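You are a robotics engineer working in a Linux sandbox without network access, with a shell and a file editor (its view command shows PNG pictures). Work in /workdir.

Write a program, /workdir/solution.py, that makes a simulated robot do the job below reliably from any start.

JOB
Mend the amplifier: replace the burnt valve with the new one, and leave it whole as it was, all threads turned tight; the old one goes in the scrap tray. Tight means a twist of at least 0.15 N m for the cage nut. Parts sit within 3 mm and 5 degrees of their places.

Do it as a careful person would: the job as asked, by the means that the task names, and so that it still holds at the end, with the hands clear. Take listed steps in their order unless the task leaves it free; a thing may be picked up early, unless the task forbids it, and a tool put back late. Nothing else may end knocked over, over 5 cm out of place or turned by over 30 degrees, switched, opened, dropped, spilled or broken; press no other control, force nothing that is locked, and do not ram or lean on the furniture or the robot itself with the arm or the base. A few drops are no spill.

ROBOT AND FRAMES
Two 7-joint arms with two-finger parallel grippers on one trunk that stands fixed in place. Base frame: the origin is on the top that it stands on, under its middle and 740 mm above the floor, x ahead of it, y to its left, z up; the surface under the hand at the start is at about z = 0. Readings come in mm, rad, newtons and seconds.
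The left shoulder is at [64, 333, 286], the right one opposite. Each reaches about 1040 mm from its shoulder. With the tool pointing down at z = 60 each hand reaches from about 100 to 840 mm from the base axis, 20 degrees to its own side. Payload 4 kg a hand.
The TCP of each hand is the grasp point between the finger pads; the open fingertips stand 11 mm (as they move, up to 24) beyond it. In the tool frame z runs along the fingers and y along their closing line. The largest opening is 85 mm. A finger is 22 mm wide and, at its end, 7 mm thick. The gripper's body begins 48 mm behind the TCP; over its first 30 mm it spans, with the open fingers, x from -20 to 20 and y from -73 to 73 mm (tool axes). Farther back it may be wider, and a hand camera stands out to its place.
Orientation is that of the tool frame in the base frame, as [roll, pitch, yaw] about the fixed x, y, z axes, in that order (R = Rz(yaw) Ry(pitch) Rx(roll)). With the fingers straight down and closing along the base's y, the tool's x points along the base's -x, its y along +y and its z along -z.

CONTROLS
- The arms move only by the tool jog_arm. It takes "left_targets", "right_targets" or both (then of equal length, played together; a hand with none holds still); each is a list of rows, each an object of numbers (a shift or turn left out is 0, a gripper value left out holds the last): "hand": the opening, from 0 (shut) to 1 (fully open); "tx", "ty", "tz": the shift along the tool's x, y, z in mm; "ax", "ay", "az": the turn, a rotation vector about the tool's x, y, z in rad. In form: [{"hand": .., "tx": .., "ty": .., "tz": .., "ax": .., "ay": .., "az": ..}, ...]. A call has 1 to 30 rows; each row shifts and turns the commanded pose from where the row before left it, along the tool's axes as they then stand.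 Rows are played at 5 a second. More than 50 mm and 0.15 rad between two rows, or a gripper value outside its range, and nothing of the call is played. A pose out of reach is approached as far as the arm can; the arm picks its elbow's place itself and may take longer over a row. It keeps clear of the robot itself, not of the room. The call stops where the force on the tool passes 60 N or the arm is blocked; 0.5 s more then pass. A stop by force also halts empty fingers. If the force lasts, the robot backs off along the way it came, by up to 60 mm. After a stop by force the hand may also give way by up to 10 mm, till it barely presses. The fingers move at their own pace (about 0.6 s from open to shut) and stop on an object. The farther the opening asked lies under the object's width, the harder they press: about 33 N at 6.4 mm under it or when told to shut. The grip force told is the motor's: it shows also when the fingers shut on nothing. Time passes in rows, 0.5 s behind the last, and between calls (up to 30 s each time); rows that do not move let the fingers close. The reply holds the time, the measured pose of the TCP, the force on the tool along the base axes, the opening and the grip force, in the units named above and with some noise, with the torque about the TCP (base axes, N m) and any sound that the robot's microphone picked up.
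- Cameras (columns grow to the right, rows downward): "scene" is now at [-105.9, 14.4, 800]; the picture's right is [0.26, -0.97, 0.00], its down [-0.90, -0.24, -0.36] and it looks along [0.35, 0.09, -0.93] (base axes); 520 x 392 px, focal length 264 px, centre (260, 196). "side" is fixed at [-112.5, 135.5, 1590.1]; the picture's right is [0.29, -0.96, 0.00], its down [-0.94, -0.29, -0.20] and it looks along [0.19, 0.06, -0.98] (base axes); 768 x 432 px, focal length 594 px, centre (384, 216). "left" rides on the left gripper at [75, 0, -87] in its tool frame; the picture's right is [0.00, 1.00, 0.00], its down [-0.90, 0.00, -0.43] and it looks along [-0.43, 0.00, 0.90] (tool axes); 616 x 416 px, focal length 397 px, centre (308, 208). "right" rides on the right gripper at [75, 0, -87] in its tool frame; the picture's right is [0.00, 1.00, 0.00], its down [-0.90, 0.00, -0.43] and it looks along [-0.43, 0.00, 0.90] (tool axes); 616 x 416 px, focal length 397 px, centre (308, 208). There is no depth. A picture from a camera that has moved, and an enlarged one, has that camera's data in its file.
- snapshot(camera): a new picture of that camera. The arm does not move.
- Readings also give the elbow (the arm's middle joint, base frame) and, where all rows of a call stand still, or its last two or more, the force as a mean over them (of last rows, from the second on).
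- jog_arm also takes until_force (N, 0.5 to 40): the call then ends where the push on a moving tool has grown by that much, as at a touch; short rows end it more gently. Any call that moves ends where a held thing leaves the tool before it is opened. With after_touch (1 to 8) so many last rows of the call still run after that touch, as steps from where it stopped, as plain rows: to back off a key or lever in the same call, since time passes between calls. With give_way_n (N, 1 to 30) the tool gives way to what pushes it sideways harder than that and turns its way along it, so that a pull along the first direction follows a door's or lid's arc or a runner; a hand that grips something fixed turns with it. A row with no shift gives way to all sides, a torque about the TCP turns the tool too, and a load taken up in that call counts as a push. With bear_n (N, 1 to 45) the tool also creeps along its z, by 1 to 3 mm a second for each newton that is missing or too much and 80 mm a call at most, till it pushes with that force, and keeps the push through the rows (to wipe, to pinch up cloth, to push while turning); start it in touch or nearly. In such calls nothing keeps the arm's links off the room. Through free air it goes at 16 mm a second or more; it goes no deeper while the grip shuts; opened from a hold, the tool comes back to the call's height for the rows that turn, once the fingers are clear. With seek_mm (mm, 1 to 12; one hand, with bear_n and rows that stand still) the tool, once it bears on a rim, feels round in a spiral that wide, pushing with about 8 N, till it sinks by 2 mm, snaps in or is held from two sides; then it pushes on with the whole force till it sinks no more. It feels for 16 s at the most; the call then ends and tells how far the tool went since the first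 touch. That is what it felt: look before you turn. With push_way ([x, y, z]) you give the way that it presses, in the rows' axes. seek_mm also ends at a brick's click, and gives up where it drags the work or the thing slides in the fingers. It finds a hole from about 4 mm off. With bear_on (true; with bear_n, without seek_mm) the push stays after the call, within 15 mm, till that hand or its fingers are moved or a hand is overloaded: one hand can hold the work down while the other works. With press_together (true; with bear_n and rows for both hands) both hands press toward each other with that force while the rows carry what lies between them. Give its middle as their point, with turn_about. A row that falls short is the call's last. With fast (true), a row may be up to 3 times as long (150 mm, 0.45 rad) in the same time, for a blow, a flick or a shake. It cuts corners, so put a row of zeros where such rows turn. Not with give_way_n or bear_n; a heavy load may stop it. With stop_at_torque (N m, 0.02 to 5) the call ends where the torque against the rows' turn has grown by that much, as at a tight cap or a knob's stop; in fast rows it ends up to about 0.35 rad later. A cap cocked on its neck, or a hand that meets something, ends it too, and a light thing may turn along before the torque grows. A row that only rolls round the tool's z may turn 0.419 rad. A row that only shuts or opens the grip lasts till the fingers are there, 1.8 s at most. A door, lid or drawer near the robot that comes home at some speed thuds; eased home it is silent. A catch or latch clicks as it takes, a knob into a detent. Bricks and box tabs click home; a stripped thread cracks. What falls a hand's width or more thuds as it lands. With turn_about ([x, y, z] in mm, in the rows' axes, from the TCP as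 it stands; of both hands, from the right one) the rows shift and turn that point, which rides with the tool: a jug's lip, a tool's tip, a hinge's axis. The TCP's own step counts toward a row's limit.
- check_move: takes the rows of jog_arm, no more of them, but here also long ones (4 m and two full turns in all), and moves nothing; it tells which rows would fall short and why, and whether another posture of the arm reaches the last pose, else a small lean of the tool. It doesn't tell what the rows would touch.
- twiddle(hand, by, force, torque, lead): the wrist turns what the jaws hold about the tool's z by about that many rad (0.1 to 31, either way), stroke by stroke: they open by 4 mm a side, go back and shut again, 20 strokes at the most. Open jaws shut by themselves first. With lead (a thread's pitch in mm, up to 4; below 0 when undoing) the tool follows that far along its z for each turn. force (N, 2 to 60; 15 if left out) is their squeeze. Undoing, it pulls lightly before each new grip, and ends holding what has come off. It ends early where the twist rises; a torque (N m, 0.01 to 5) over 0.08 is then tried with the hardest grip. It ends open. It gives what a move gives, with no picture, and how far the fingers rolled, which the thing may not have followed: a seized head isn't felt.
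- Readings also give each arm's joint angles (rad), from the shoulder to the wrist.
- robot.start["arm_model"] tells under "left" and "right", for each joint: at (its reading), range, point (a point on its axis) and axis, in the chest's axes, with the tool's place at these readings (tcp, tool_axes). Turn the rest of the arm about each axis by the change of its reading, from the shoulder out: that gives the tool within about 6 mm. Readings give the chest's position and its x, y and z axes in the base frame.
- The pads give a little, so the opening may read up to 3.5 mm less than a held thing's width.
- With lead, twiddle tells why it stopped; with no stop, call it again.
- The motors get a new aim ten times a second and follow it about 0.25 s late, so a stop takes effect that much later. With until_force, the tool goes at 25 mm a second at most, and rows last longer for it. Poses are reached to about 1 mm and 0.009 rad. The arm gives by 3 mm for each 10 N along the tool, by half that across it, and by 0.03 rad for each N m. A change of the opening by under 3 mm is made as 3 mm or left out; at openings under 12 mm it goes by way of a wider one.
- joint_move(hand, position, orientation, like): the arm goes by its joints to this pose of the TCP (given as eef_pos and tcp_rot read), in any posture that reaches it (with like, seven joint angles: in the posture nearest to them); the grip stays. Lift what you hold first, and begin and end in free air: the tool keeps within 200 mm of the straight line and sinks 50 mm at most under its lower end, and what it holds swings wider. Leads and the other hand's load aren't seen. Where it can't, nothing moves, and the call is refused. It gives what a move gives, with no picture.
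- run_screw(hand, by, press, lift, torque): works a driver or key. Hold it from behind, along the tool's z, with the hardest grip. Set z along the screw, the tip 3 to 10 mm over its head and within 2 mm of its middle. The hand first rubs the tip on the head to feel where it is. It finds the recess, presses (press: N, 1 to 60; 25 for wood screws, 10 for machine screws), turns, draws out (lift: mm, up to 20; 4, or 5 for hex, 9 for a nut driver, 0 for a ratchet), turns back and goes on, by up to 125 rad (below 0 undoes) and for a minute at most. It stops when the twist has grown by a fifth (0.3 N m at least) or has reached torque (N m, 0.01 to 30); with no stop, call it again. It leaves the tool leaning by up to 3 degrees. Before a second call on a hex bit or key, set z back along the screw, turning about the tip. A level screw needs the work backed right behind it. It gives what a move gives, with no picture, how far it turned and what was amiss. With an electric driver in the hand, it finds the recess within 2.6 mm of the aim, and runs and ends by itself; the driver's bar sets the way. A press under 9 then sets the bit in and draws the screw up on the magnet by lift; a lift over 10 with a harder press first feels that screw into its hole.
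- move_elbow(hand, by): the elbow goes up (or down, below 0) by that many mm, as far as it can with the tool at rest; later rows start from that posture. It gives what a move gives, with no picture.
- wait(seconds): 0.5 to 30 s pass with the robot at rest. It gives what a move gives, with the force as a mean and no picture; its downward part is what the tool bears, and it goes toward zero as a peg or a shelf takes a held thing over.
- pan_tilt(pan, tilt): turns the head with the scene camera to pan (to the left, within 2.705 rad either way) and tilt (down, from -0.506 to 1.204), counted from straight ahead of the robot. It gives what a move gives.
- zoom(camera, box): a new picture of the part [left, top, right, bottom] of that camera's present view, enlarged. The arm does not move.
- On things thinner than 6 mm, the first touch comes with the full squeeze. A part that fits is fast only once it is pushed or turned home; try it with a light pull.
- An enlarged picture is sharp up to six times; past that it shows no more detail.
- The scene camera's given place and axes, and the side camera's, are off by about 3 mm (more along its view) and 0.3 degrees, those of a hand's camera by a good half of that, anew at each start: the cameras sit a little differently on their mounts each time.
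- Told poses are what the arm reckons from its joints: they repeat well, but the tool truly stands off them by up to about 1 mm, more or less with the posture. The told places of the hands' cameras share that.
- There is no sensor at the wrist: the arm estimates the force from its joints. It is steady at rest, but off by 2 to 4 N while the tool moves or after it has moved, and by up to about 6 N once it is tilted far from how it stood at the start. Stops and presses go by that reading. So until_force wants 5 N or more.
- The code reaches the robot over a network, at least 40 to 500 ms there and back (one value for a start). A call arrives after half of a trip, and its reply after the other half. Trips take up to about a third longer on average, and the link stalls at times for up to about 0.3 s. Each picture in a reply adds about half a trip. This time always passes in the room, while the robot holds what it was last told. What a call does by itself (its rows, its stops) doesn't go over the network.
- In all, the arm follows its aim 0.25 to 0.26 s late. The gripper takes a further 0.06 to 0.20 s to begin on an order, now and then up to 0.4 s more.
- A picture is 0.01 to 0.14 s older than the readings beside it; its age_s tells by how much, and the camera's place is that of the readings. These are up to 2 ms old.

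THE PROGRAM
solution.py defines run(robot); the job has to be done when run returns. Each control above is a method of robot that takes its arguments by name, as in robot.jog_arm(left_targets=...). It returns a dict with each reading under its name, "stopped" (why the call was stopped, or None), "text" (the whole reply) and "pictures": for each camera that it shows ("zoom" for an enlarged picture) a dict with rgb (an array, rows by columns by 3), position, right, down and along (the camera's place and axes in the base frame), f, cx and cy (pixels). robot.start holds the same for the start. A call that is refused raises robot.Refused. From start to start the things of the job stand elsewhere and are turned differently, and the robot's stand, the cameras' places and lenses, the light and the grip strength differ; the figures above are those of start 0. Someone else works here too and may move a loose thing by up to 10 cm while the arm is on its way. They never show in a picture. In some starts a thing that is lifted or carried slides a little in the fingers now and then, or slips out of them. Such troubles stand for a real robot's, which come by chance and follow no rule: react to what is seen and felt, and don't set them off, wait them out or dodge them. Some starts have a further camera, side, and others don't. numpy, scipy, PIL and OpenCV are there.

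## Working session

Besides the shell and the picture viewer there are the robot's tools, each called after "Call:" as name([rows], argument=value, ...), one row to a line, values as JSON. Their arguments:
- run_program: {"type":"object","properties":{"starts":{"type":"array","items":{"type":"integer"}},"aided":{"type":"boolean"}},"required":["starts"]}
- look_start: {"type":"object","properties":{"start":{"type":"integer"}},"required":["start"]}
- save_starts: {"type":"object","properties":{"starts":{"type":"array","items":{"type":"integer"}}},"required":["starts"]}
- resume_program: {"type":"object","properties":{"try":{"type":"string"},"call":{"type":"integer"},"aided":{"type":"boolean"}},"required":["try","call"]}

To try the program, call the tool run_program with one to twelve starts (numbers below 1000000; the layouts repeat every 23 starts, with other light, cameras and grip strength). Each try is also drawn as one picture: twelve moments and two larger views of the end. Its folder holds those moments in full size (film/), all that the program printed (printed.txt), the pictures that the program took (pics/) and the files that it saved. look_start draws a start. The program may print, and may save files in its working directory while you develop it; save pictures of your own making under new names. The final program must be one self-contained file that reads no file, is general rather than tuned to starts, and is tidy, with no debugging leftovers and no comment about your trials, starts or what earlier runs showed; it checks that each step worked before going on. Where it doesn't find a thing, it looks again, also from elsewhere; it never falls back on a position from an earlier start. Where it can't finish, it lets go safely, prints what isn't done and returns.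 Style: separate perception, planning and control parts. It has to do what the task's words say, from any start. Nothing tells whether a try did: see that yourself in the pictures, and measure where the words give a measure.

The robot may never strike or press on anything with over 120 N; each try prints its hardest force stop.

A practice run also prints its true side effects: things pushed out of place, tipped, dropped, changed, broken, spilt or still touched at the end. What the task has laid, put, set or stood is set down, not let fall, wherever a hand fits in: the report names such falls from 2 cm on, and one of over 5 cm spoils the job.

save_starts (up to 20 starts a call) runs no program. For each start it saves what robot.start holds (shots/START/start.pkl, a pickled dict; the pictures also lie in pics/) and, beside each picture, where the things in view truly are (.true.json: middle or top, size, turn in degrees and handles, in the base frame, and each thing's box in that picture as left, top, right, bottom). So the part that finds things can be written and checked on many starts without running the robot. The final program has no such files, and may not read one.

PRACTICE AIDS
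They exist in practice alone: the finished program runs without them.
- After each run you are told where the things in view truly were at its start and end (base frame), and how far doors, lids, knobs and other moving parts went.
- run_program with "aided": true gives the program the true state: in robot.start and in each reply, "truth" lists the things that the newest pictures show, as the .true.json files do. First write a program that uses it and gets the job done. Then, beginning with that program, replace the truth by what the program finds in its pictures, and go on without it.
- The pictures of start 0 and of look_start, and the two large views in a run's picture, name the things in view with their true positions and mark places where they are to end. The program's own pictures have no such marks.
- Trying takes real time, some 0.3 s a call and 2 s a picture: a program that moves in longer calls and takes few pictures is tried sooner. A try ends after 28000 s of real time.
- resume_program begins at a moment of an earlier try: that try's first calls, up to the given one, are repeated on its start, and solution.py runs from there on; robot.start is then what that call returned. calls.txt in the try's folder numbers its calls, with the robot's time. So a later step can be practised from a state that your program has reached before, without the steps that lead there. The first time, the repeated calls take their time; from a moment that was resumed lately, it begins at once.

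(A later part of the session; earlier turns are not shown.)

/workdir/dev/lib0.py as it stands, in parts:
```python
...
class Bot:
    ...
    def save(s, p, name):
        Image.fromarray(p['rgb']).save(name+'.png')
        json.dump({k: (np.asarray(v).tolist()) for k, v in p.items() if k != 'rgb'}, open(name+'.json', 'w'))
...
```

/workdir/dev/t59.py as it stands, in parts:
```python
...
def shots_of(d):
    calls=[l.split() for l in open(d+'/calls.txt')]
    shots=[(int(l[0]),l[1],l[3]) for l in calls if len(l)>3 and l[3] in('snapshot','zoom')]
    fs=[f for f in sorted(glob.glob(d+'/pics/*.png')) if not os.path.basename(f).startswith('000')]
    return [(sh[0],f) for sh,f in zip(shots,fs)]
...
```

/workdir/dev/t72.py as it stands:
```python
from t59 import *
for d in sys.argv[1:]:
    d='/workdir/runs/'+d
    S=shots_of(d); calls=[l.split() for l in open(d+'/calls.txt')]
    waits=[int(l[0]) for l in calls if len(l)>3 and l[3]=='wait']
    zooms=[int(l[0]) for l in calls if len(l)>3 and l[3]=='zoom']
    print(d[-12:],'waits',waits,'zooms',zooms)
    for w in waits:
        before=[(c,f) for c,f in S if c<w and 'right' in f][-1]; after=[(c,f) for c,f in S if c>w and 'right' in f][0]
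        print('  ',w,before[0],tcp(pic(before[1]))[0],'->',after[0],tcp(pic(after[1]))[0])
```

Call:
run_program(starts=[307,308,309,310,311,312,313,314,315,316,317,318])

```text
start 307: the program ran to its end; ended at 1073 s after 493 calls; force stops 0; side effects: none; picture: runs/076_start307/film.png
truly, at the start (base frame, mm): amplifier chassis middle [182.0, 115.0, 94.0], turned -98.0 degrees; valve cage middle [139.0, 121.0, 128.0], turned -98.0 degrees; new valve middle [249.0, -175.0, 55.0], turned -175.0 degrees; cage nut middle [152.0, 217.0, 184.0], turned -98.0 degrees; cage nut middle [126.0, 26.0, 184.0], turned -98.0 degrees; scrap tray top [75.0, -175.0, 2.0], turned -98.0 degrees; valve stand middle [251.0, -205.0, 11.0], turned -85.0 degrees
truly, at the end (base frame, mm): amplifier chassis middle [182.0, 115.0, 94.0], turned -98.0 degrees; valve cage middle [140.0, 121.0, 127.0], turned -98.0 degrees; new valve middle [135.0, 94.0, 102.0], turned 178.0 degrees; cage nut middle [152.0, 216.0, 183.0], turned 66.0 degrees; cage nut middle [126.0, 26.0, 183.0], turned -12.0 degrees; burnt valve middle [80.0, -163.0, 19.0], turned -125.0 degrees; scrap tray top [75.0, -175.0, 2.0], turned -98.0 degrees; valve stand middle [251.0, -205.0, 11.0], turned -85.0 degrees; scrap tray middle [75.0, -175.0, 18.0], turned -98.0 degrees; amplifier leaflet middle [454.0, 482.0, 133.0], turned -84.0 degrees
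The amplifier is mended.

start 308: the program ran to its end; ended at 1110 s after 505 calls; force stops 0; side effects: none; picture: runs/076_start308/film.png
truly, at the start (base frame, mm): amplifier chassis middle [200.0, 134.0, 94.0], turned -91.0 degrees; valve cage middle [157.0, 135.0, 128.0], turned -91.0 degrees; new valve middle [338.0, -61.0, 55.0], turned 180.0 degrees; cage nut middle [159.0, 231.0, 184.0], turned -91.0 degrees; cage nut middle [155.0, 39.0, 184.0], turned -91.0 degrees; scrap tray top [53.0, -153.0, 2.0], turned -82.0 degrees; valve stand middle [338.0, -91.0, 11.0], turned -90.0 degrees; amplifier leaflet middle [444.0, 459.0, 133.0], turned -81.0 degrees
truly, at the end (base frame, mm): amplifier chassis middle [200.0, 134.0, 94.0], turned -91.0 degrees; valve cage middle [157.0, 134.0, 127.0], turned -91.0 degrees; new valve middle [157.0, 107.0, 102.0], turned 179.0 degrees; cage nut middle [159.0, 231.0, 183.0], turned 64.0 degrees; cage nut middle [155.0, 39.0, 183.0], turned -2.0 degrees; burnt valve middle [56.0, -152.0, 19.0], turned -112.0 degrees; scrap tray top [53.0, -153.0, 2.0], turned -82.0 degrees; valve stand middle [338.0, -91.0, 11.0], turned -90.0 degrees; scrap tray middle [53.0, -153.0, 18.0], turned -82.0 degrees; amplifier leaflet middle [444.0, 459.0, 133.0], turned -81.0 degrees
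The amplifier is mended.

start 309: the program ran to its end; ended at 1128 s after 510 calls; force stops 0; side effects: none; picture: runs/076_start309/film.png
truly, at the start (base frame, mm): amplifier chassis middle [219.0, 125.0, 94.0], turned -98.0 degrees; valve cage middle [176.0, 131.0, 128.0], turned -98.0 degrees; new valve middle [280.0, -125.0, 55.0], turned 171.0 degrees; cage nut middle [189.0, 226.0, 184.0], turned -98.0 degrees; cage nut middle [164.0, 36.0, 184.0], turned -98.0 degrees; scrap tray top [135.0, -132.0, 2.0], turned -104.0 degrees; amplifier leaflet middle [499.0, 396.0, 133.0], turned -92.0 degrees; valve stand middle [276.0, -155.0, 11.0], turned -99.0 degrees; scrap tray middle [135.0, -132.0, 18.0], turned -104.0 degrees
truly, at the end (base frame, mm): amplifier chassis middle [219.0, 125.0, 94.0], turned -98.0 degrees; valve cage middle [176.0, 131.0, 128.0], turned -98.0 degrees; new valve middle [173.0, 103.0, 102.0], turned 163.0 degrees; cage nut middle [189.0, 226.0, 183.0], turned 68.0 degrees; cage nut middle [164.0, 36.0, 183.0], turned -40.0 degrees; burnt valve middle [136.0, -146.0, 19.0], turned -143.0 degrees; scrap tray top [135.0, -132.0, 2.0], turned -104.0 degrees; valve stand middle [276.0, -155.0, 11.0], turned -99.0 degrees; scrap tray middle [135.0, -132.0, 18.0], turned -104.0 degrees
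The amplifier is mended.

start 310: the program ran to its end; ended at 1084 s after 505 calls; force stops 0; side effects: none; picture: runs/076_start310/film.png
truly, at the start (base frame, mm): amplifier chassis middle [189.0, 136.0, 94.0], turned -92.0 degrees; valve cage middle [146.0, 137.0, 128.0], turned -92.0 degrees; new valve middle [266.0, -85.0, 55.0], turned 161.0 degrees; cage nut middle [149.0, 233.0, 184.0], turned -92.0 degrees; cage nut middle [143.0, 42.0, 184.0], turned -92.0 degrees; scrap tray top [66.0, -156.0, 2.0], turned -108.0 degrees; amplifier leaflet middle [408.0, 533.0, 133.0], turned -76.0 degrees; valve stand middle [256.0, -113.0, 11.0], turned -109.0 degrees
truly, at the end (base frame, mm): amplifier chassis middle [189.0, 136.0, 94.0], turned -92.0 degrees; valve cage middle [147.0, 138.0, 128.0], turned -92.0 degrees; new valve middle [146.0, 109.0, 102.0], turned 159.0 degrees; cage nut middle [149.0, 233.0, 183.0], turned 76.0 degrees; cage nut middle [143.0, 41.0, 183.0], turned 2.0 degrees; burnt valve middle [67.0, -156.0, 19.0], turned -115.0 degrees; scrap tray top [66.0, -156.0, 2.0], turned -108.0 degrees; valve stand middle [256.0, -113.0, 11.0], turned -109.0 degrees; amplifier leaflet middle [408.0, 533.0, 133.0], turned -76.0 degrees; scrap tray middle [66.0, -156.0, 18.0], turned -108.0 degrees
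The amplifier is mended.

start 311: the program ran to its end; ended at 1120 s after 473 calls; force stops 0; side effects: none; picture: runs/076_start311/film.png
truly, at the start (base frame, mm): amplifier chassis middle [198.0, 72.0, 94.0], turned -85.0 degrees; valve cage middle [155.0, 68.0, 128.0], turned -85.0 degrees; new valve middle [189.0, -135.0, 55.0], turned -175.0 degrees; cage nut middle [147.0, 164.0, 184.0], turned -85.0 degrees; cage nut middle [163.0, -27.0, 184.0], turned -85.0 degrees; scrap tray top [49.0, -179.0, 2.0], turned -101.0 degrees; valve stand middle [192.0, -165.0, 11.0], turned -85.0 degrees
truly, at the end (base frame, mm): amplifier chassis middle [198.0, 72.0, 94.0], turned -85.0 degrees; valve cage middle [155.0, 68.0, 128.0], turned -86.0 degrees; new valve middle [158.0, 40.0, 102.0], turned -170.0 degrees; cage nut middle [147.0, 164.0, 184.0], turned 100.0 degrees; cage nut middle [163.0, -27.0, 183.0], turned 5.0 degrees; burnt valve middle [47.0, -190.0, 19.0], turned -99.0 degrees; scrap tray top [49.0, -179.0, 2.0], turned -101.0 degrees; valve stand middle [192.0, -165.0, 11.0], turned -85.0 degrees; scrap tray middle [49.0, -179.0, 18.0], turned -101.0 degrees
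The amplifier is mended.

start 312: the program ran to its end; ended at 1366 s after 663 calls; force stops 0; side effects: none; picture: runs/076_start312/film.png
truly, at the start (base frame, mm): amplifier chassis middle [210.0, 88.0, 94.0], turned -94.0 degrees; valve cage middle [168.0, 91.0, 128.0], turned -94.0 degrees; new valve middle [212.0, -121.0, 55.0], turned -150.0 degrees; cage nut middle [174.0, 187.0, 184.0], turned -94.0 degrees; cage nut middle [161.0, -5.0, 184.0], turned -94.0 degrees; scrap tray top [57.0, -162.0, 2.0], turned -75.0 degrees; amplifier leaflet middle [484.0, 428.0, 133.0], turned -96.0 degrees; valve stand middle [227.0, -147.0, 11.0], turned -60.0 degrees
truly, at the end (base frame, mm): amplifier chassis middle [210.0, 88.0, 94.0], turned -94.0 degrees; valve cage middle [168.0, 92.0, 127.0], turned -93.0 degrees; new valve middle [166.0, 63.0, 102.0], turned -154.0 degrees; cage nut middle [174.0, 187.0, 183.0], turned 74.0 degrees; cage nut middle [161.0, -5.0, 183.0], turned -2.0 degrees; burnt valve middle [57.0, -159.0, 19.0], turned -116.0 degrees; scrap tray top [57.0, -162.0, 2.0], turned -75.0 degrees; valve stand middle [227.0, -147.0, 11.0], turned -60.0 degrees; scrap tray middle [57.0, -162.0, 18.0], turned -75.0 degrees
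The amplifier is mended.

start 313: the program ran to its end; ended at 1132 s after 468 calls; force stops 0; side effects: none; picture: runs/076_start313/film.png
truly, at the start (base frame, mm): amplifier chassis middle [197.0, 143.0, 94.0], turned -91.0 degrees; valve cage middle [154.0, 143.0, 128.0], turned -91.0 degrees; new valve middle [344.0, -45.0, 55.0], turned 167.0 degrees; cage nut middle [156.0, 239.0, 184.0], turned -91.0 degrees; cage nut middle [153.0, 47.0, 184.0], turned -91.0 degrees; scrap tray top [183.0, -126.0, 2.0], turned -96.0 degrees; valve stand middle [337.0, -74.0, 11.0], turned -103.0 degrees; scrap tray middle [183.0, -126.0, 18.0], turned -96.0 degrees; amplifier leaflet middle [417.0, 397.0, 133.0], turned -89.0 degrees
truly, at the end (base frame, mm): amplifier chassis middle [197.0, 143.0, 94.0], turned -91.0 degrees; valve cage middle [155.0, 144.0, 128.0], turned -91.0 degrees; new valve middle [154.0, 115.0, 102.0], turned 167.0 degrees; cage nut middle [156.0, 239.0, 183.0], turned 75.0 degrees; cage nut middle [153.0, 47.0, 183.0], turned 3.0 degrees; burnt valve middle [186.0, -126.0, 19.0], turned -114.0 degrees; scrap tray top [183.0, -126.0, 2.0], turned -96.0 degrees; valve stand middle [337.0, -74.0, 11.0], turned -103.0 degrees; scrap tray middle [183.0, -126.0, 18.0], turned -96.0 degrees; amplifier leaflet middle [417.0, 397.0, 133.0], turned -89.0 degrees
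The amplifier is mended.

start 314: the program ran to its end; ended at 1129 s after 484 calls; force stops 0; side effects: none; picture: runs/076_start314/film.png
truly, at the start (base frame, mm): amplifier chassis middle [204.0, 78.0, 94.0], turned -90.0 degrees; valve cage middle [161.0, 78.0, 128.0], turned -90.0 degrees; new valve middle [265.0, -171.0, 55.0], turned -162.0 degrees; cage nut middle [161.0, 174.0, 184.0], turned -90.0 degrees; cage nut middle [162.0, -18.0, 184.0], turned -90.0 degrees; scrap tray top [53.0, -171.0, 2.0], turned -89.0 degrees; valve stand middle [274.0, -200.0, 11.0], turned -72.0 degrees
truly, at the end (base frame, mm): amplifier chassis middle [204.0, 78.0, 94.0], turned -90.0 degrees; valve cage middle [161.0, 79.0, 127.0], turned -89.0 degrees; new valve middle [162.0, 50.0, 102.0], turned -160.0 degrees; cage nut middle [161.0, 174.0, 183.0], turned 97.0 degrees; cage nut middle [162.0, -18.0, 183.0], turned 4.0 degrees; burnt valve middle [61.0, -156.0, 19.0], turned -109.0 degrees; scrap tray top [53.0, -171.0, 2.0], turned -89.0 degrees; valve stand middle [274.0, -200.0, 11.0], turned -72.0 degrees; scrap tray middle [53.0, -171.0, 18.0], turned -89.0 degrees; amplifier leaflet middle [463.0, 466.0, 133.0], turned -90.0 degrees
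The amplifier is mended.

start 315: the program ran to its end; ended at 979 s after 480 calls; force stops 0; side effects: none; picture: runs/076_start315/film.png
truly, at the start (base frame, mm): amplifier chassis middle [170.0, 85.0, 94.0], turned -83.0 degrees; valve cage middle [127.0, 79.0, 128.0], turned -83.0 degrees; new valve middle [336.0, -5.0, 55.0], turned 169.0 degrees; cage nut middle [115.0, 175.0, 184.0], turned -83.0 degrees; cage nut middle [140.0, -16.0, 184.0], turned -83.0 degrees; scrap tray top [39.0, -174.0, 2.0], turned -68.0 degrees; valve stand middle [331.0, -35.0, 11.0], turned -101.0 degrees; amplifier leaflet middle [401.0, 508.0, 133.0], turned -83.0 degrees
truly, at the end (base frame, mm): amplifier chassis middle [170.0, 85.0, 94.0], turned -83.0 degrees; valve cage middle [127.0, 79.0, 128.0], turned -83.0 degrees; new valve middle [131.0, 52.0, 102.0], turned -169.0 degrees; cage nut middle [115.0, 175.0, 183.0], turned 87.0 degrees; cage nut middle [140.0, -16.0, 183.0], turned 12.0 degrees; burnt valve middle [45.0, -172.0, 19.0], turned -110.0 degrees; scrap tray top [39.0, -174.0, 2.0], turned -68.0 degrees; valve stand middle [331.0, -35.0, 11.0], turned -101.0 degrees; amplifier leaflet middle [401.0, 508.0, 133.0], turned -83.0 degrees; scrap tray middle [39.0, -174.0, 18.0], turned -68.0 degrees
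The amplifier is mended.

start 316: the program ran to its end; ended at 1142 s after 476 calls; force stops 0; side effects: none; picture: runs/076_start316/film.png
truly, at the start (base frame, mm): amplifier chassis middle [209.0, 110.0, 94.0], turned -96.0 degrees; valve cage middle [167.0, 114.0, 128.0], turned -96.0 degrees; good valve middle [169.0, 142.0, 102.0], turned -96.0 degrees; new valve middle [263.0, -95.0, 55.0], turned 159.0 degrees; cage nut middle [176.0, 210.0, 184.0], turned -96.0 degrees; cage nut middle [157.0, 19.0, 184.0], turned -96.0 degrees; burnt valve middle [164.0, 86.0, 102.0], turned -96.0 degrees; scrap tray top [87.0, -180.0, 2.0], turned -93.0 degrees; valve stand middle [252.0, -123.0, 11.0], turned -111.0 degrees
truly, at the end (base frame, mm): amplifier chassis middle [209.0, 110.0, 94.0], turned -96.0 degrees; valve cage middle [167.0, 115.0, 127.0], turned -95.0 degrees; good valve middle [169.0, 142.0, 102.0], turned -96.0 degrees; new valve middle [164.0, 86.0, 102.0], turned 153.0 degrees; cage nut middle [176.0, 210.0, 183.0], turned 67.0 degrees; cage nut middle [157.0, 19.0, 183.0], turned 1.0 degrees; burnt valve middle [92.0, -180.0, 19.0], turned -113.0 degrees; scrap tray top [87.0, -180.0, 2.0], turned -93.0 degrees; valve stand middle [252.0, -123.0, 11.0], turned -111.0 degrees; scrap tray middle [87.0, -180.0, 18.0], turned -93.0 degrees; amplifier leaflet middle [483.0, 493.0, 133.0], turned -90.0 degrees
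The amplifier is mended.

start 317: the program ran to its end; ended at 1054 s after 534 calls; force stops 0; side effects: none; picture: runs/076_start317/film.png
truly, at the start (base frame, mm): amplifier chassis middle [195.0, 115.0, 94.0], turned -92.0 degrees; valve cage middle [152.0, 117.0, 128.0], turned -92.0 degrees; new valve middle [260.0, -88.0, 55.0], turned -164.0 degrees; cage nut middle [155.0, 213.0, 184.0], turned -92.0 degrees; cage nut middle [148.0, 21.0, 184.0], turned -92.0 degrees; scrap tray top [75.0, -159.0, 2.0], turned -78.0 degrees; valve stand middle [269.0, -117.0, 11.0], turned -74.0 degrees; amplifier leaflet middle [451.0, 576.0, 133.0], turned -91.0 degrees
truly, at the end (base frame, mm): amplifier chassis middle [195.0, 115.0, 94.0], turned -92.0 degrees; valve cage middle [152.0, 116.0, 128.0], turned -92.0 degrees; new valve middle [151.0, 89.0, 102.0], turned -166.0 degrees; clamp cap middle [154.0, 181.0, 155.0], turned -98.0 degrees; clamp cap middle [149.0, 53.0, 155.0], turned -92.0 degrees; cage nut middle [155.0, 213.0, 184.0], turned 74.0 degrees; cage nut middle [148.0, 21.0, 183.0], turned -4.0 degrees; burnt valve middle [79.0, -157.0, 19.0], turned -115.0 degrees; scrap tray top [75.0, -159.0, 2.0], turned -78.0 degrees; valve stand middle [268.0, -117.0, 11.0], turned -74.0 degrees; scrap tray middle [75.0, -159.0, 18.0], turned -78.0 degrees; amplifier leaflet middle [451.0, 576.0, 133.0], turned -91.0 degrees
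The amplifier is mended.

start 318: the program ran to its end; ended at 1135 s after 478 calls; force stops 0; side effects: none; picture: runs/076_start318/film.png
truly, at the start (base frame, mm): amplifier chassis middle [202.0, 85.0, 94.0], turned -114.0 degrees; valve cage middle [162.0, 102.0, 128.0], turned -114.0 degrees; new valve middle [246.0, -141.0, 55.0], turned 164.0 degrees; cage nut middle [201.0, 190.0, 184.0], turned -114.0 degrees; cage nut middle [124.0, 14.0, 184.0], turned -114.0 degrees; scrap tray top [31.0, -180.0, 2.0], turned -84.0 degrees; amplifier leaflet middle [458.0, 508.0, 133.0], turned -99.0 degrees
truly, at the end (base frame, mm): amplifier chassis middle [202.0, 85.0, 94.0], turned -114.0 degrees; valve cage middle [163.0, 102.0, 128.0], turned -113.0 degrees; new valve middle [151.0, 76.0, 102.0], turned 141.0 degrees; cage nut middle [201.0, 190.0, 183.0], turned 53.0 degrees; cage nut middle [124.0, 14.0, 183.0], turned -55.0 degrees; burnt valve middle [29.0, -178.0, 19.0], turned -103.0 degrees; scrap tray top [31.0, -180.0, 2.0], turned -84.0 degrees; valve stand middle [237.0, -170.0, 11.0], turned -106.0 degrees; scrap tray middle [31.0, -180.0, 18.0], turned -84.0 degrees; amplifier leaflet middle [458.0, 508.0, 133.0], turned -99.0 degrees
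The amplifier is mended.
```

```bash
cd /workdir/dev; python3 t72.py $(for s in $(seq 307 318); do echo 076_start$s; done) | grep -v 'waits \[\] zooms \[\]'; echo; for s in $(seq 295 306); do grep -c twiddle ../runs/075_start$s/calls.txt; done | xargs; for s in $(seq 307 318); do grep -c twiddle ../runs/076_start$s/calls.txt; done | xargs; echo; grep -h ' twiddle ' ../runs/0[67]*_start*/log.txt | tail -3 | cut -c1-330; echo; cmp final.py ../solution.py && echo final; python3 -m pyflakes ../solution.py; grep -nE 'open\(|truth|pickle|json|print\(|TODO|start [0-9]|trial' ../solution.py
```

```text
076_start308 waits [] zooms [394, 395]
076_start309 waits [] zooms [456, 457]
076_start312 waits [] zooms [489, 490, 491, 492]
076_start317 waits [] zooms [298, 299, 300, 301]

2 2 2 2 2 2 2 2 2 2 2 2
2 2 2 2 2 3 2 2 2 2 2 2

  #494 [1294.3] twiddle 0['hand', 'by', 'lead', 'torque'] p=[134.6 -21.7 202.1] F=[-1.9 -4.4  1.7] Mz=0.07 w=36.8 g=0.0 q=[ 1.2  0.2 -0.2  2.1  0.   0.9 -1.3] the twist at the wrist rose to the torque asked for ['fingers rolled: 6.929', 'strokes: 4']
  #443 [876.8] twiddle 0['hand', 'by', 'lead', 'torque'] p=[159.  230.7 201.8] F=[ 3.4  0.4 -0.1] Mz=0.04 w=36.0 g=0.1 q=[ 1.2  0.7 -0.5  1.2  0.3  1.3 -0.4] the twist at the wrist rose to the torque asked for ['fingers rolled: 6.475', 'strokes: 5']
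  #502 [1038.7] twiddle 0['hand', 'by', 'lead', 'torque'] p=[155.   38.6 202.9] F=[ 1.8 -0.5 -0.2] Mz=0.07 w=36.9 g=0.1 q=[ 1.2  0.3 -0.2  1.9  0.1  1.  -1.5] the twist at the wrist rose to the torque asked for ['fingers rolled: 7.034', 'strokes: 4']

final
1997:        print(f"Stopped: {reason}. Not done: {'; '.join(step[0] for step in steps)}.")
2001:        print(f"The hand could not be withdrawn: {reason}.")
2003:        print("The amplifier is mended.")
python3.13: No module named pyflakes
```

View /workdir/runs/076_start312/film.png

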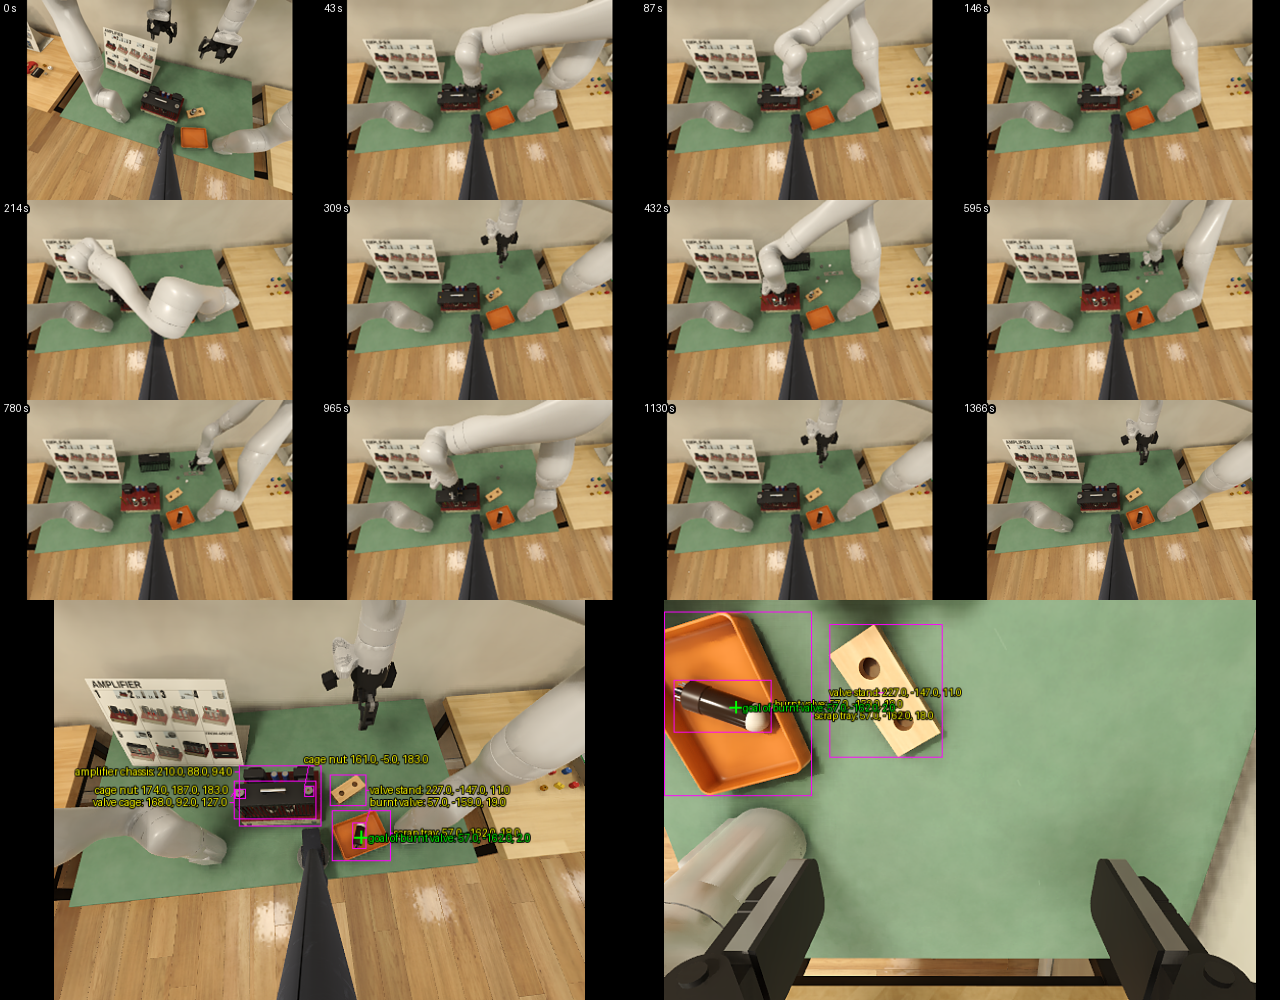

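```bash
cd /workdir/dev; cat t78.py; cat t59.py | head -30; for a in "076_start308 385" "076_start309 447" "076_start312 478" "076_start317 289"; do echo "== $a"; python3 t78.py $a | head -14 | cut -c1-150; done; grep twiddle ../runs/076_start312/calls.txt
```

```text
from t59 import *
d='/workdir/runs/'+sys.argv[1]; lo=int(sys.argv[2]); hi=int(sys.argv[3]) if len(sys.argv)>3 else 9999
for c,f in shots_of(d):
    if lo<=c<=hi:
        j=json.load(open(f[:-4]+'.json')); p,A=tcp(j); print(c,os.path.basename(f),p,'yaw %.0f'%bearing(A[:,0]))
import json, glob, os, sys, numpy as np
from PIL import Image
from per import *
np.set_printoptions(precision=1,suppress=True,linewidth=160)
def pic(f):
    j=json.load(open(f[:-4]+'.json')); j['rgb']=np.array(Image.open(f).convert('RGB')); return j
def tcp(j):
    R=np.array([j['right'],j['down'],j['along']],float)
    C=np.array([[0,1,0],[-0.903,0,-0.43],[-0.43,0,0.903]])
    A=R.T@C
    return np.array(j['position'])-A@[75,0,-87],A
def shots_of(d):
    calls=[l.split() for l in open(d+'/calls.txt')]
    shots=[(int(l[0]),l[1],l[3]) for l in calls if len(l)>3 and l[3] in('snapshot','zoom')]
    fs=[f for f in sorted(glob.glob(d+'/pics/*.png')) if not os.path.basename(f).startswith('000')]
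    return [(sh[0],f) for sh,f in zip(shots,fs)]
def mount_of(d):
    S=shots_of(d)
    sc=View(pic(S[0][1]))
    amp=find_by_colour(sc,AMPLIFIER,is_dark,130,180)
    fit=locate(View(pic(S[1][1])),closed_cage_shape,amp,25,5)
    places=[home_pose(fit.pose,NUT,o) for o in (STUD,-STUD)]
    sightings=[]
    for k in range(6):
        v=View(pic(S[2+k][1])); nut=locate(v,nut_shape,places[k//3],8)
        bore=refine(v,bore_shape,nut.pose,[3,3,0,0]).pose
        sightings.append((v.picture,k//3,v.project(bore[:3]+[0,0,15])))
    mount,(a,b)=calibrate(sightings,[p[:2] for p in places])
    return mount,np.array([*(a+b)/2,0,bearing(a-b)])
if __name__=='__main__':
== 076_start308 385
387 435_right.png [ 333.9 -229.5  119.2] yaw 20
390 438_right.png [ 334.2 -228.1  118.1] yaw 160
393 441_right.png [ 335.3 -203.4  291.6] yaw 90
394 442_zoom.png [ 335.4 -203.4  291.6] yaw 90
395 443_zoom.png [ 335.4 -203.4  291.6] yaw 90
398 446_right.png [ 414.2 -235.1  118.2] yaw 90
404 453_right.png [ 413.8 -234.5   63.3] yaw 90
410 459_right.png [ 414.7 -234.8   29.2] yaw 90
412 461_right.png [ 415.9 -234.4   29.2] yaw 90
415 464_right.png [160.7 231.8 241.8] yaw 89
420 469_right.png [158.4 231.  211.3] yaw 89
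424 473_right.png [157.4 231.2 240. ] yaw 89
454 506_right.png [158.2 231.7 239.4] yaw 89
457 509_right.png [ 468.6 -244.1  117.3] yaw 90
== 076_start309 447
449 503_right.png [ 470.7 -244.2  118.2] yaw 20
452 506_right.png [ 471.3 -244.6  118. ] yaw 160
455 509_right.png [ 471.3 -220.3  291.4] yaw 90
456 510_zoom.png [ 471.3 -220.4  291.4] yaw 90
457 511_zoom.png [ 471.3 -220.3  291.4] yaw 90
460 514_right.png [ 530.2 -230.7  118. ] yaw 90
463 517_right.png [ 566.1 -230.    63.1] yaw 135
466 520_right.png [ 566.7 -231.    28.4] yaw 135
468 522_right.png [ 566.9 -231.    28.7] yaw 135
471 526_right.png [163.3  35.2 241.1] yaw 83
475 530_right.png [163.8  34.5 210.1] yaw 83
479 534_right.png [163.7  34.9 238.7] yaw 83
509 566_right.png [163.1  34.6 239.3] yaw 82
== 076_start312 478
479 529_right.png [ 468.7 -309.8  118.2] yaw 90
482 532_right.png [ 468.3 -308.8  118.5] yaw 20
485 535_right.png [ 468.3 -309.8  117.6] yaw 160
488 538_right.png [ 468.2 -284.6  292. ] yaw 90
489 539_zoom.png [ 468.2 -284.6  291.9] yaw 90
490 540_zoom.png [ 468.2 -284.6  291.9] yaw 90
491 541_zoom.png [ 468.2 -284.6  291.9] yaw 90
492 542_zoom.png [ 468.2 -284.6  291.9] yaw 90
495 545_right.png [ 427.8 -363.6  117.8] yaw 90
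498 548_right.png [ 427.9 -363.4   62.8] yaw 90
501 552_right.png [ 427.4 -365.1   27.5] yaw 90
503 554_right.png [ 427.6 -365.1   27.7] yaw 90
506 557_right.png [163.2  28.5 210.1] yaw 86
512 563_right.png [163.2  28.5 175.5] yaw 86
== 076_start317 289
291 334_right.png [ 328.4 -249.6  118.7] yaw 20
294 337_right.png [ 328.8 -250.2  118.2] yaw 160
297 340_right.png [ 329.6 -225.4  290.8] yaw 90
298 341_zoom.png [ 329.6 -225.4  290.8] yaw 90
299 342_zoom.png [ 329.6 -225.4  290.8] yaw 90
300 343_zoom.png [ 329.6 -225.4  290.8] yaw 90
301 344_zoom.png [ 329.6 -225.4  290.8] yaw 90
304 347_right.png [ 249.6 -206.7  118.6] yaw 90
307 350_right.png [ 251.2 -203.6   63.2] yaw 90
312 355_right.png [ 250.6 -204.1   28.6] yaw 90
314 357_right.png [ 250.6 -204.1   28.7] yaw 90
318 362_right.png [ 330.2 -247.1   58.2] yaw 90
324 368_right.png [ 329.2 -249.9  118. ] yaw 90
327 371_right.png [ 328.9 -249.5   63. ] yaw 90
602 1116.8 s twiddle
639 1249.4 s twiddle
658 1358.4 s twiddle
```

```bash
cd /workdir/dev; python3 t78.py 076_start312 503 | cut -c1-120; cat > t92.py <<'E'
from t59 import *
from PIL import ImageDraw
picks=[('075_start296',388),('075_start296',394),('075_start300',431),('075_start300',438),('075_start306',69),
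       ('076_start308',398),('076_start309',460),('076_start317',304),('076_start312',503),('076_start312',506),('076_start312',512)]
S=shots_of('/workdir/runs/076_start312'); picks+=[('076_start312',c) for c,f in S if c>596][:5]
sheet=Image.new('RGB',(4*400,4*270))
for i,(d,c) in enumerate(picks[:16]):
    f=dict(shots_of('/workdir/runs/'+d))[c]; im=Image.open(f).convert('RGB').resize((400,270))
    ImageDraw.Draw(im).text((4,4),f'{d[-3:]} call {c}',fill=(255,0,255)); sheet.paste(im,(400*(i%4),270*(i//4)))
sheet.save('v76.png')
E
python3 t92.py
```

```text
503 554_right.png [ 427.6 -365.1   27.7] yaw 90
506 557_right.png [163.2  28.5 210.1] yaw 86
512 563_right.png [163.2  28.5 175.5] yaw 86
526 577_right.png [485.2 -30.  242. ] yaw 90
529 580_right.png [485.7 -29.2 185.7] yaw 90
532 583_right.png [485.9 -31.  151.1] yaw 90
534 585_right.png [485.6 -30.9 150.9] yaw 90
537 588_right.png [167.7  92.5 350.2] yaw 86
542 594_right.png [168.   92.2 206.3] yaw 87
545 597_right.png [167.4  92.9 241.4] yaw 87
548 600_right.png [ 367.6 -198.6  117.9] yaw 90
551 603_right.png [ 366.9 -198.4   63. ] yaw 90
558 610_right.png [ 367.  -198.1   28.1] yaw 90
560 612_right.png [ 367.  -198.1   28. ] yaw 90
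563 615_right.png [173.2 189.2 242. ] yaw 85
570 622_right.png [173.8 188.5 210.3] yaw 85
574 626_right.png [173.3 188.5 239.6] yaw 85
609 664_right.png [174.  188.2 239.4] yaw 85
612 667_right.png [ 469.8 -243.4  118. ] yaw 90
615 670_right.png [ 470.5 -243.1   63. ] yaw 90
618 673_right.png [ 469.9 -243.8   28.4] yaw 90
620 675_right.png [ 469.9 -243.9   28.4] yaw 90
623 678_right.png [161.7  -2.4 241.3] yaw 87
628 683_right.png [161.4  -3.2 210.7] yaw 86
632 687_right.png [161.6  -2.8 239.2] yaw 86
643 699_right.png [161.3  -3.  238.9] yaw 86
662 719_right.png [161.1  -2.9 239.3] yaw 86
```

View /workdir/dev/v76.png

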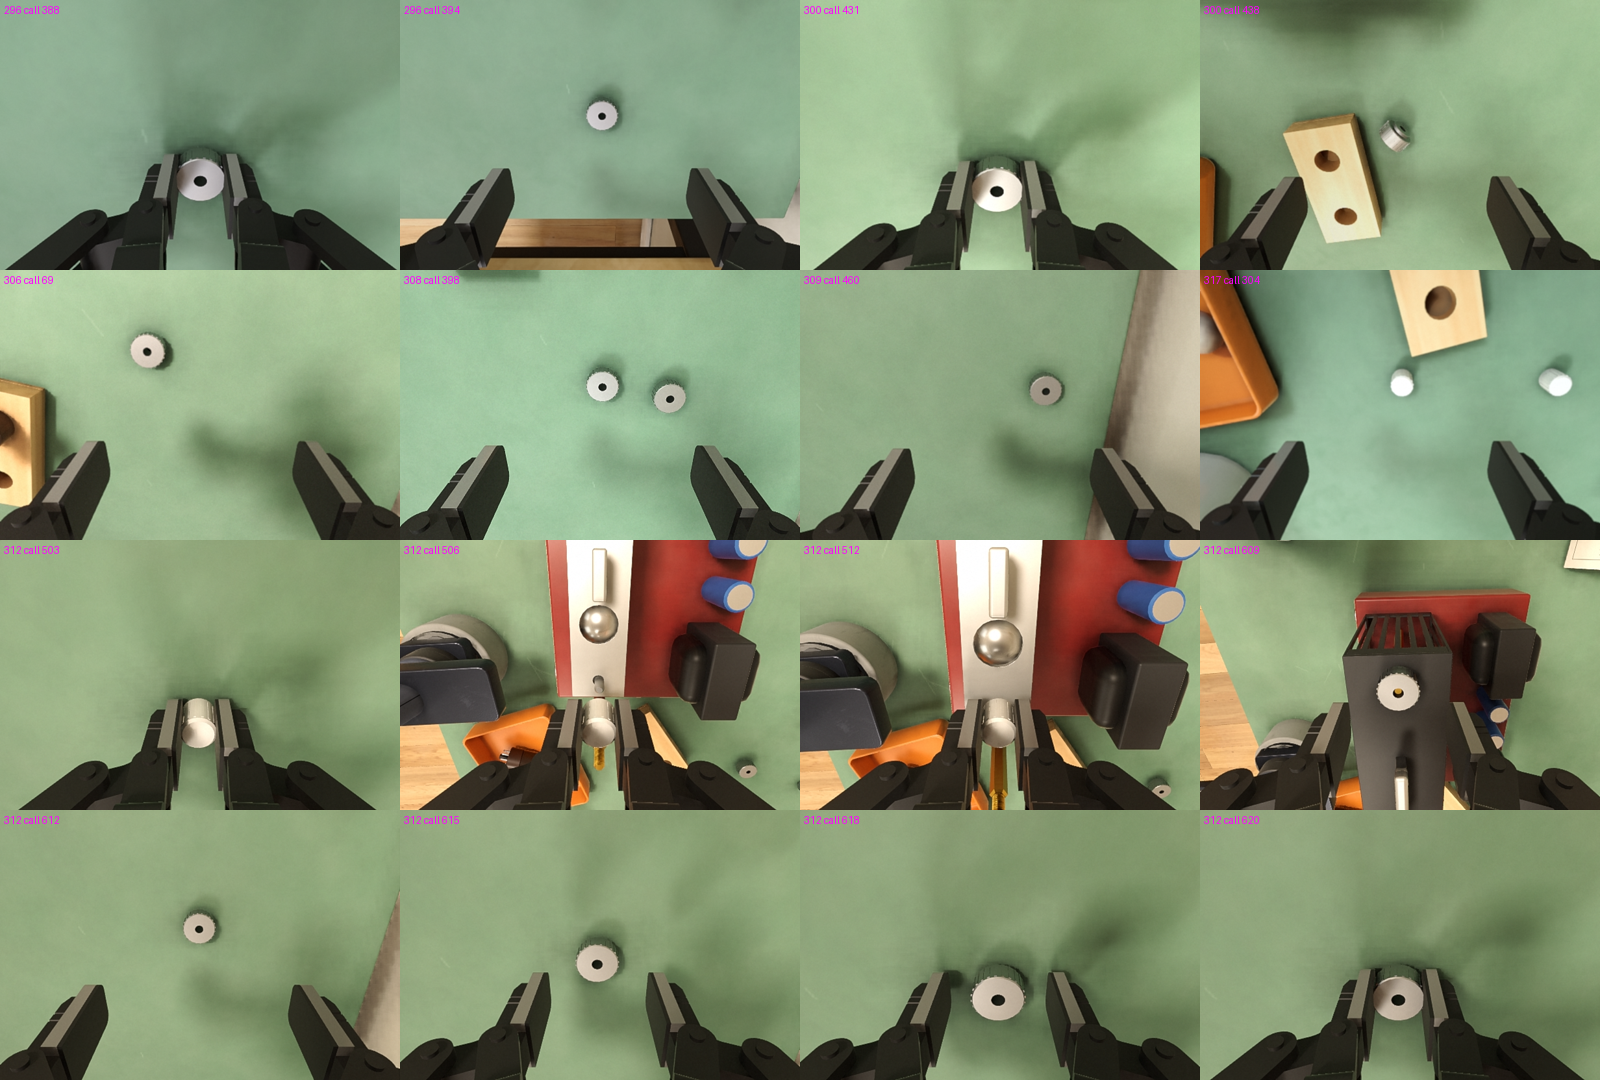

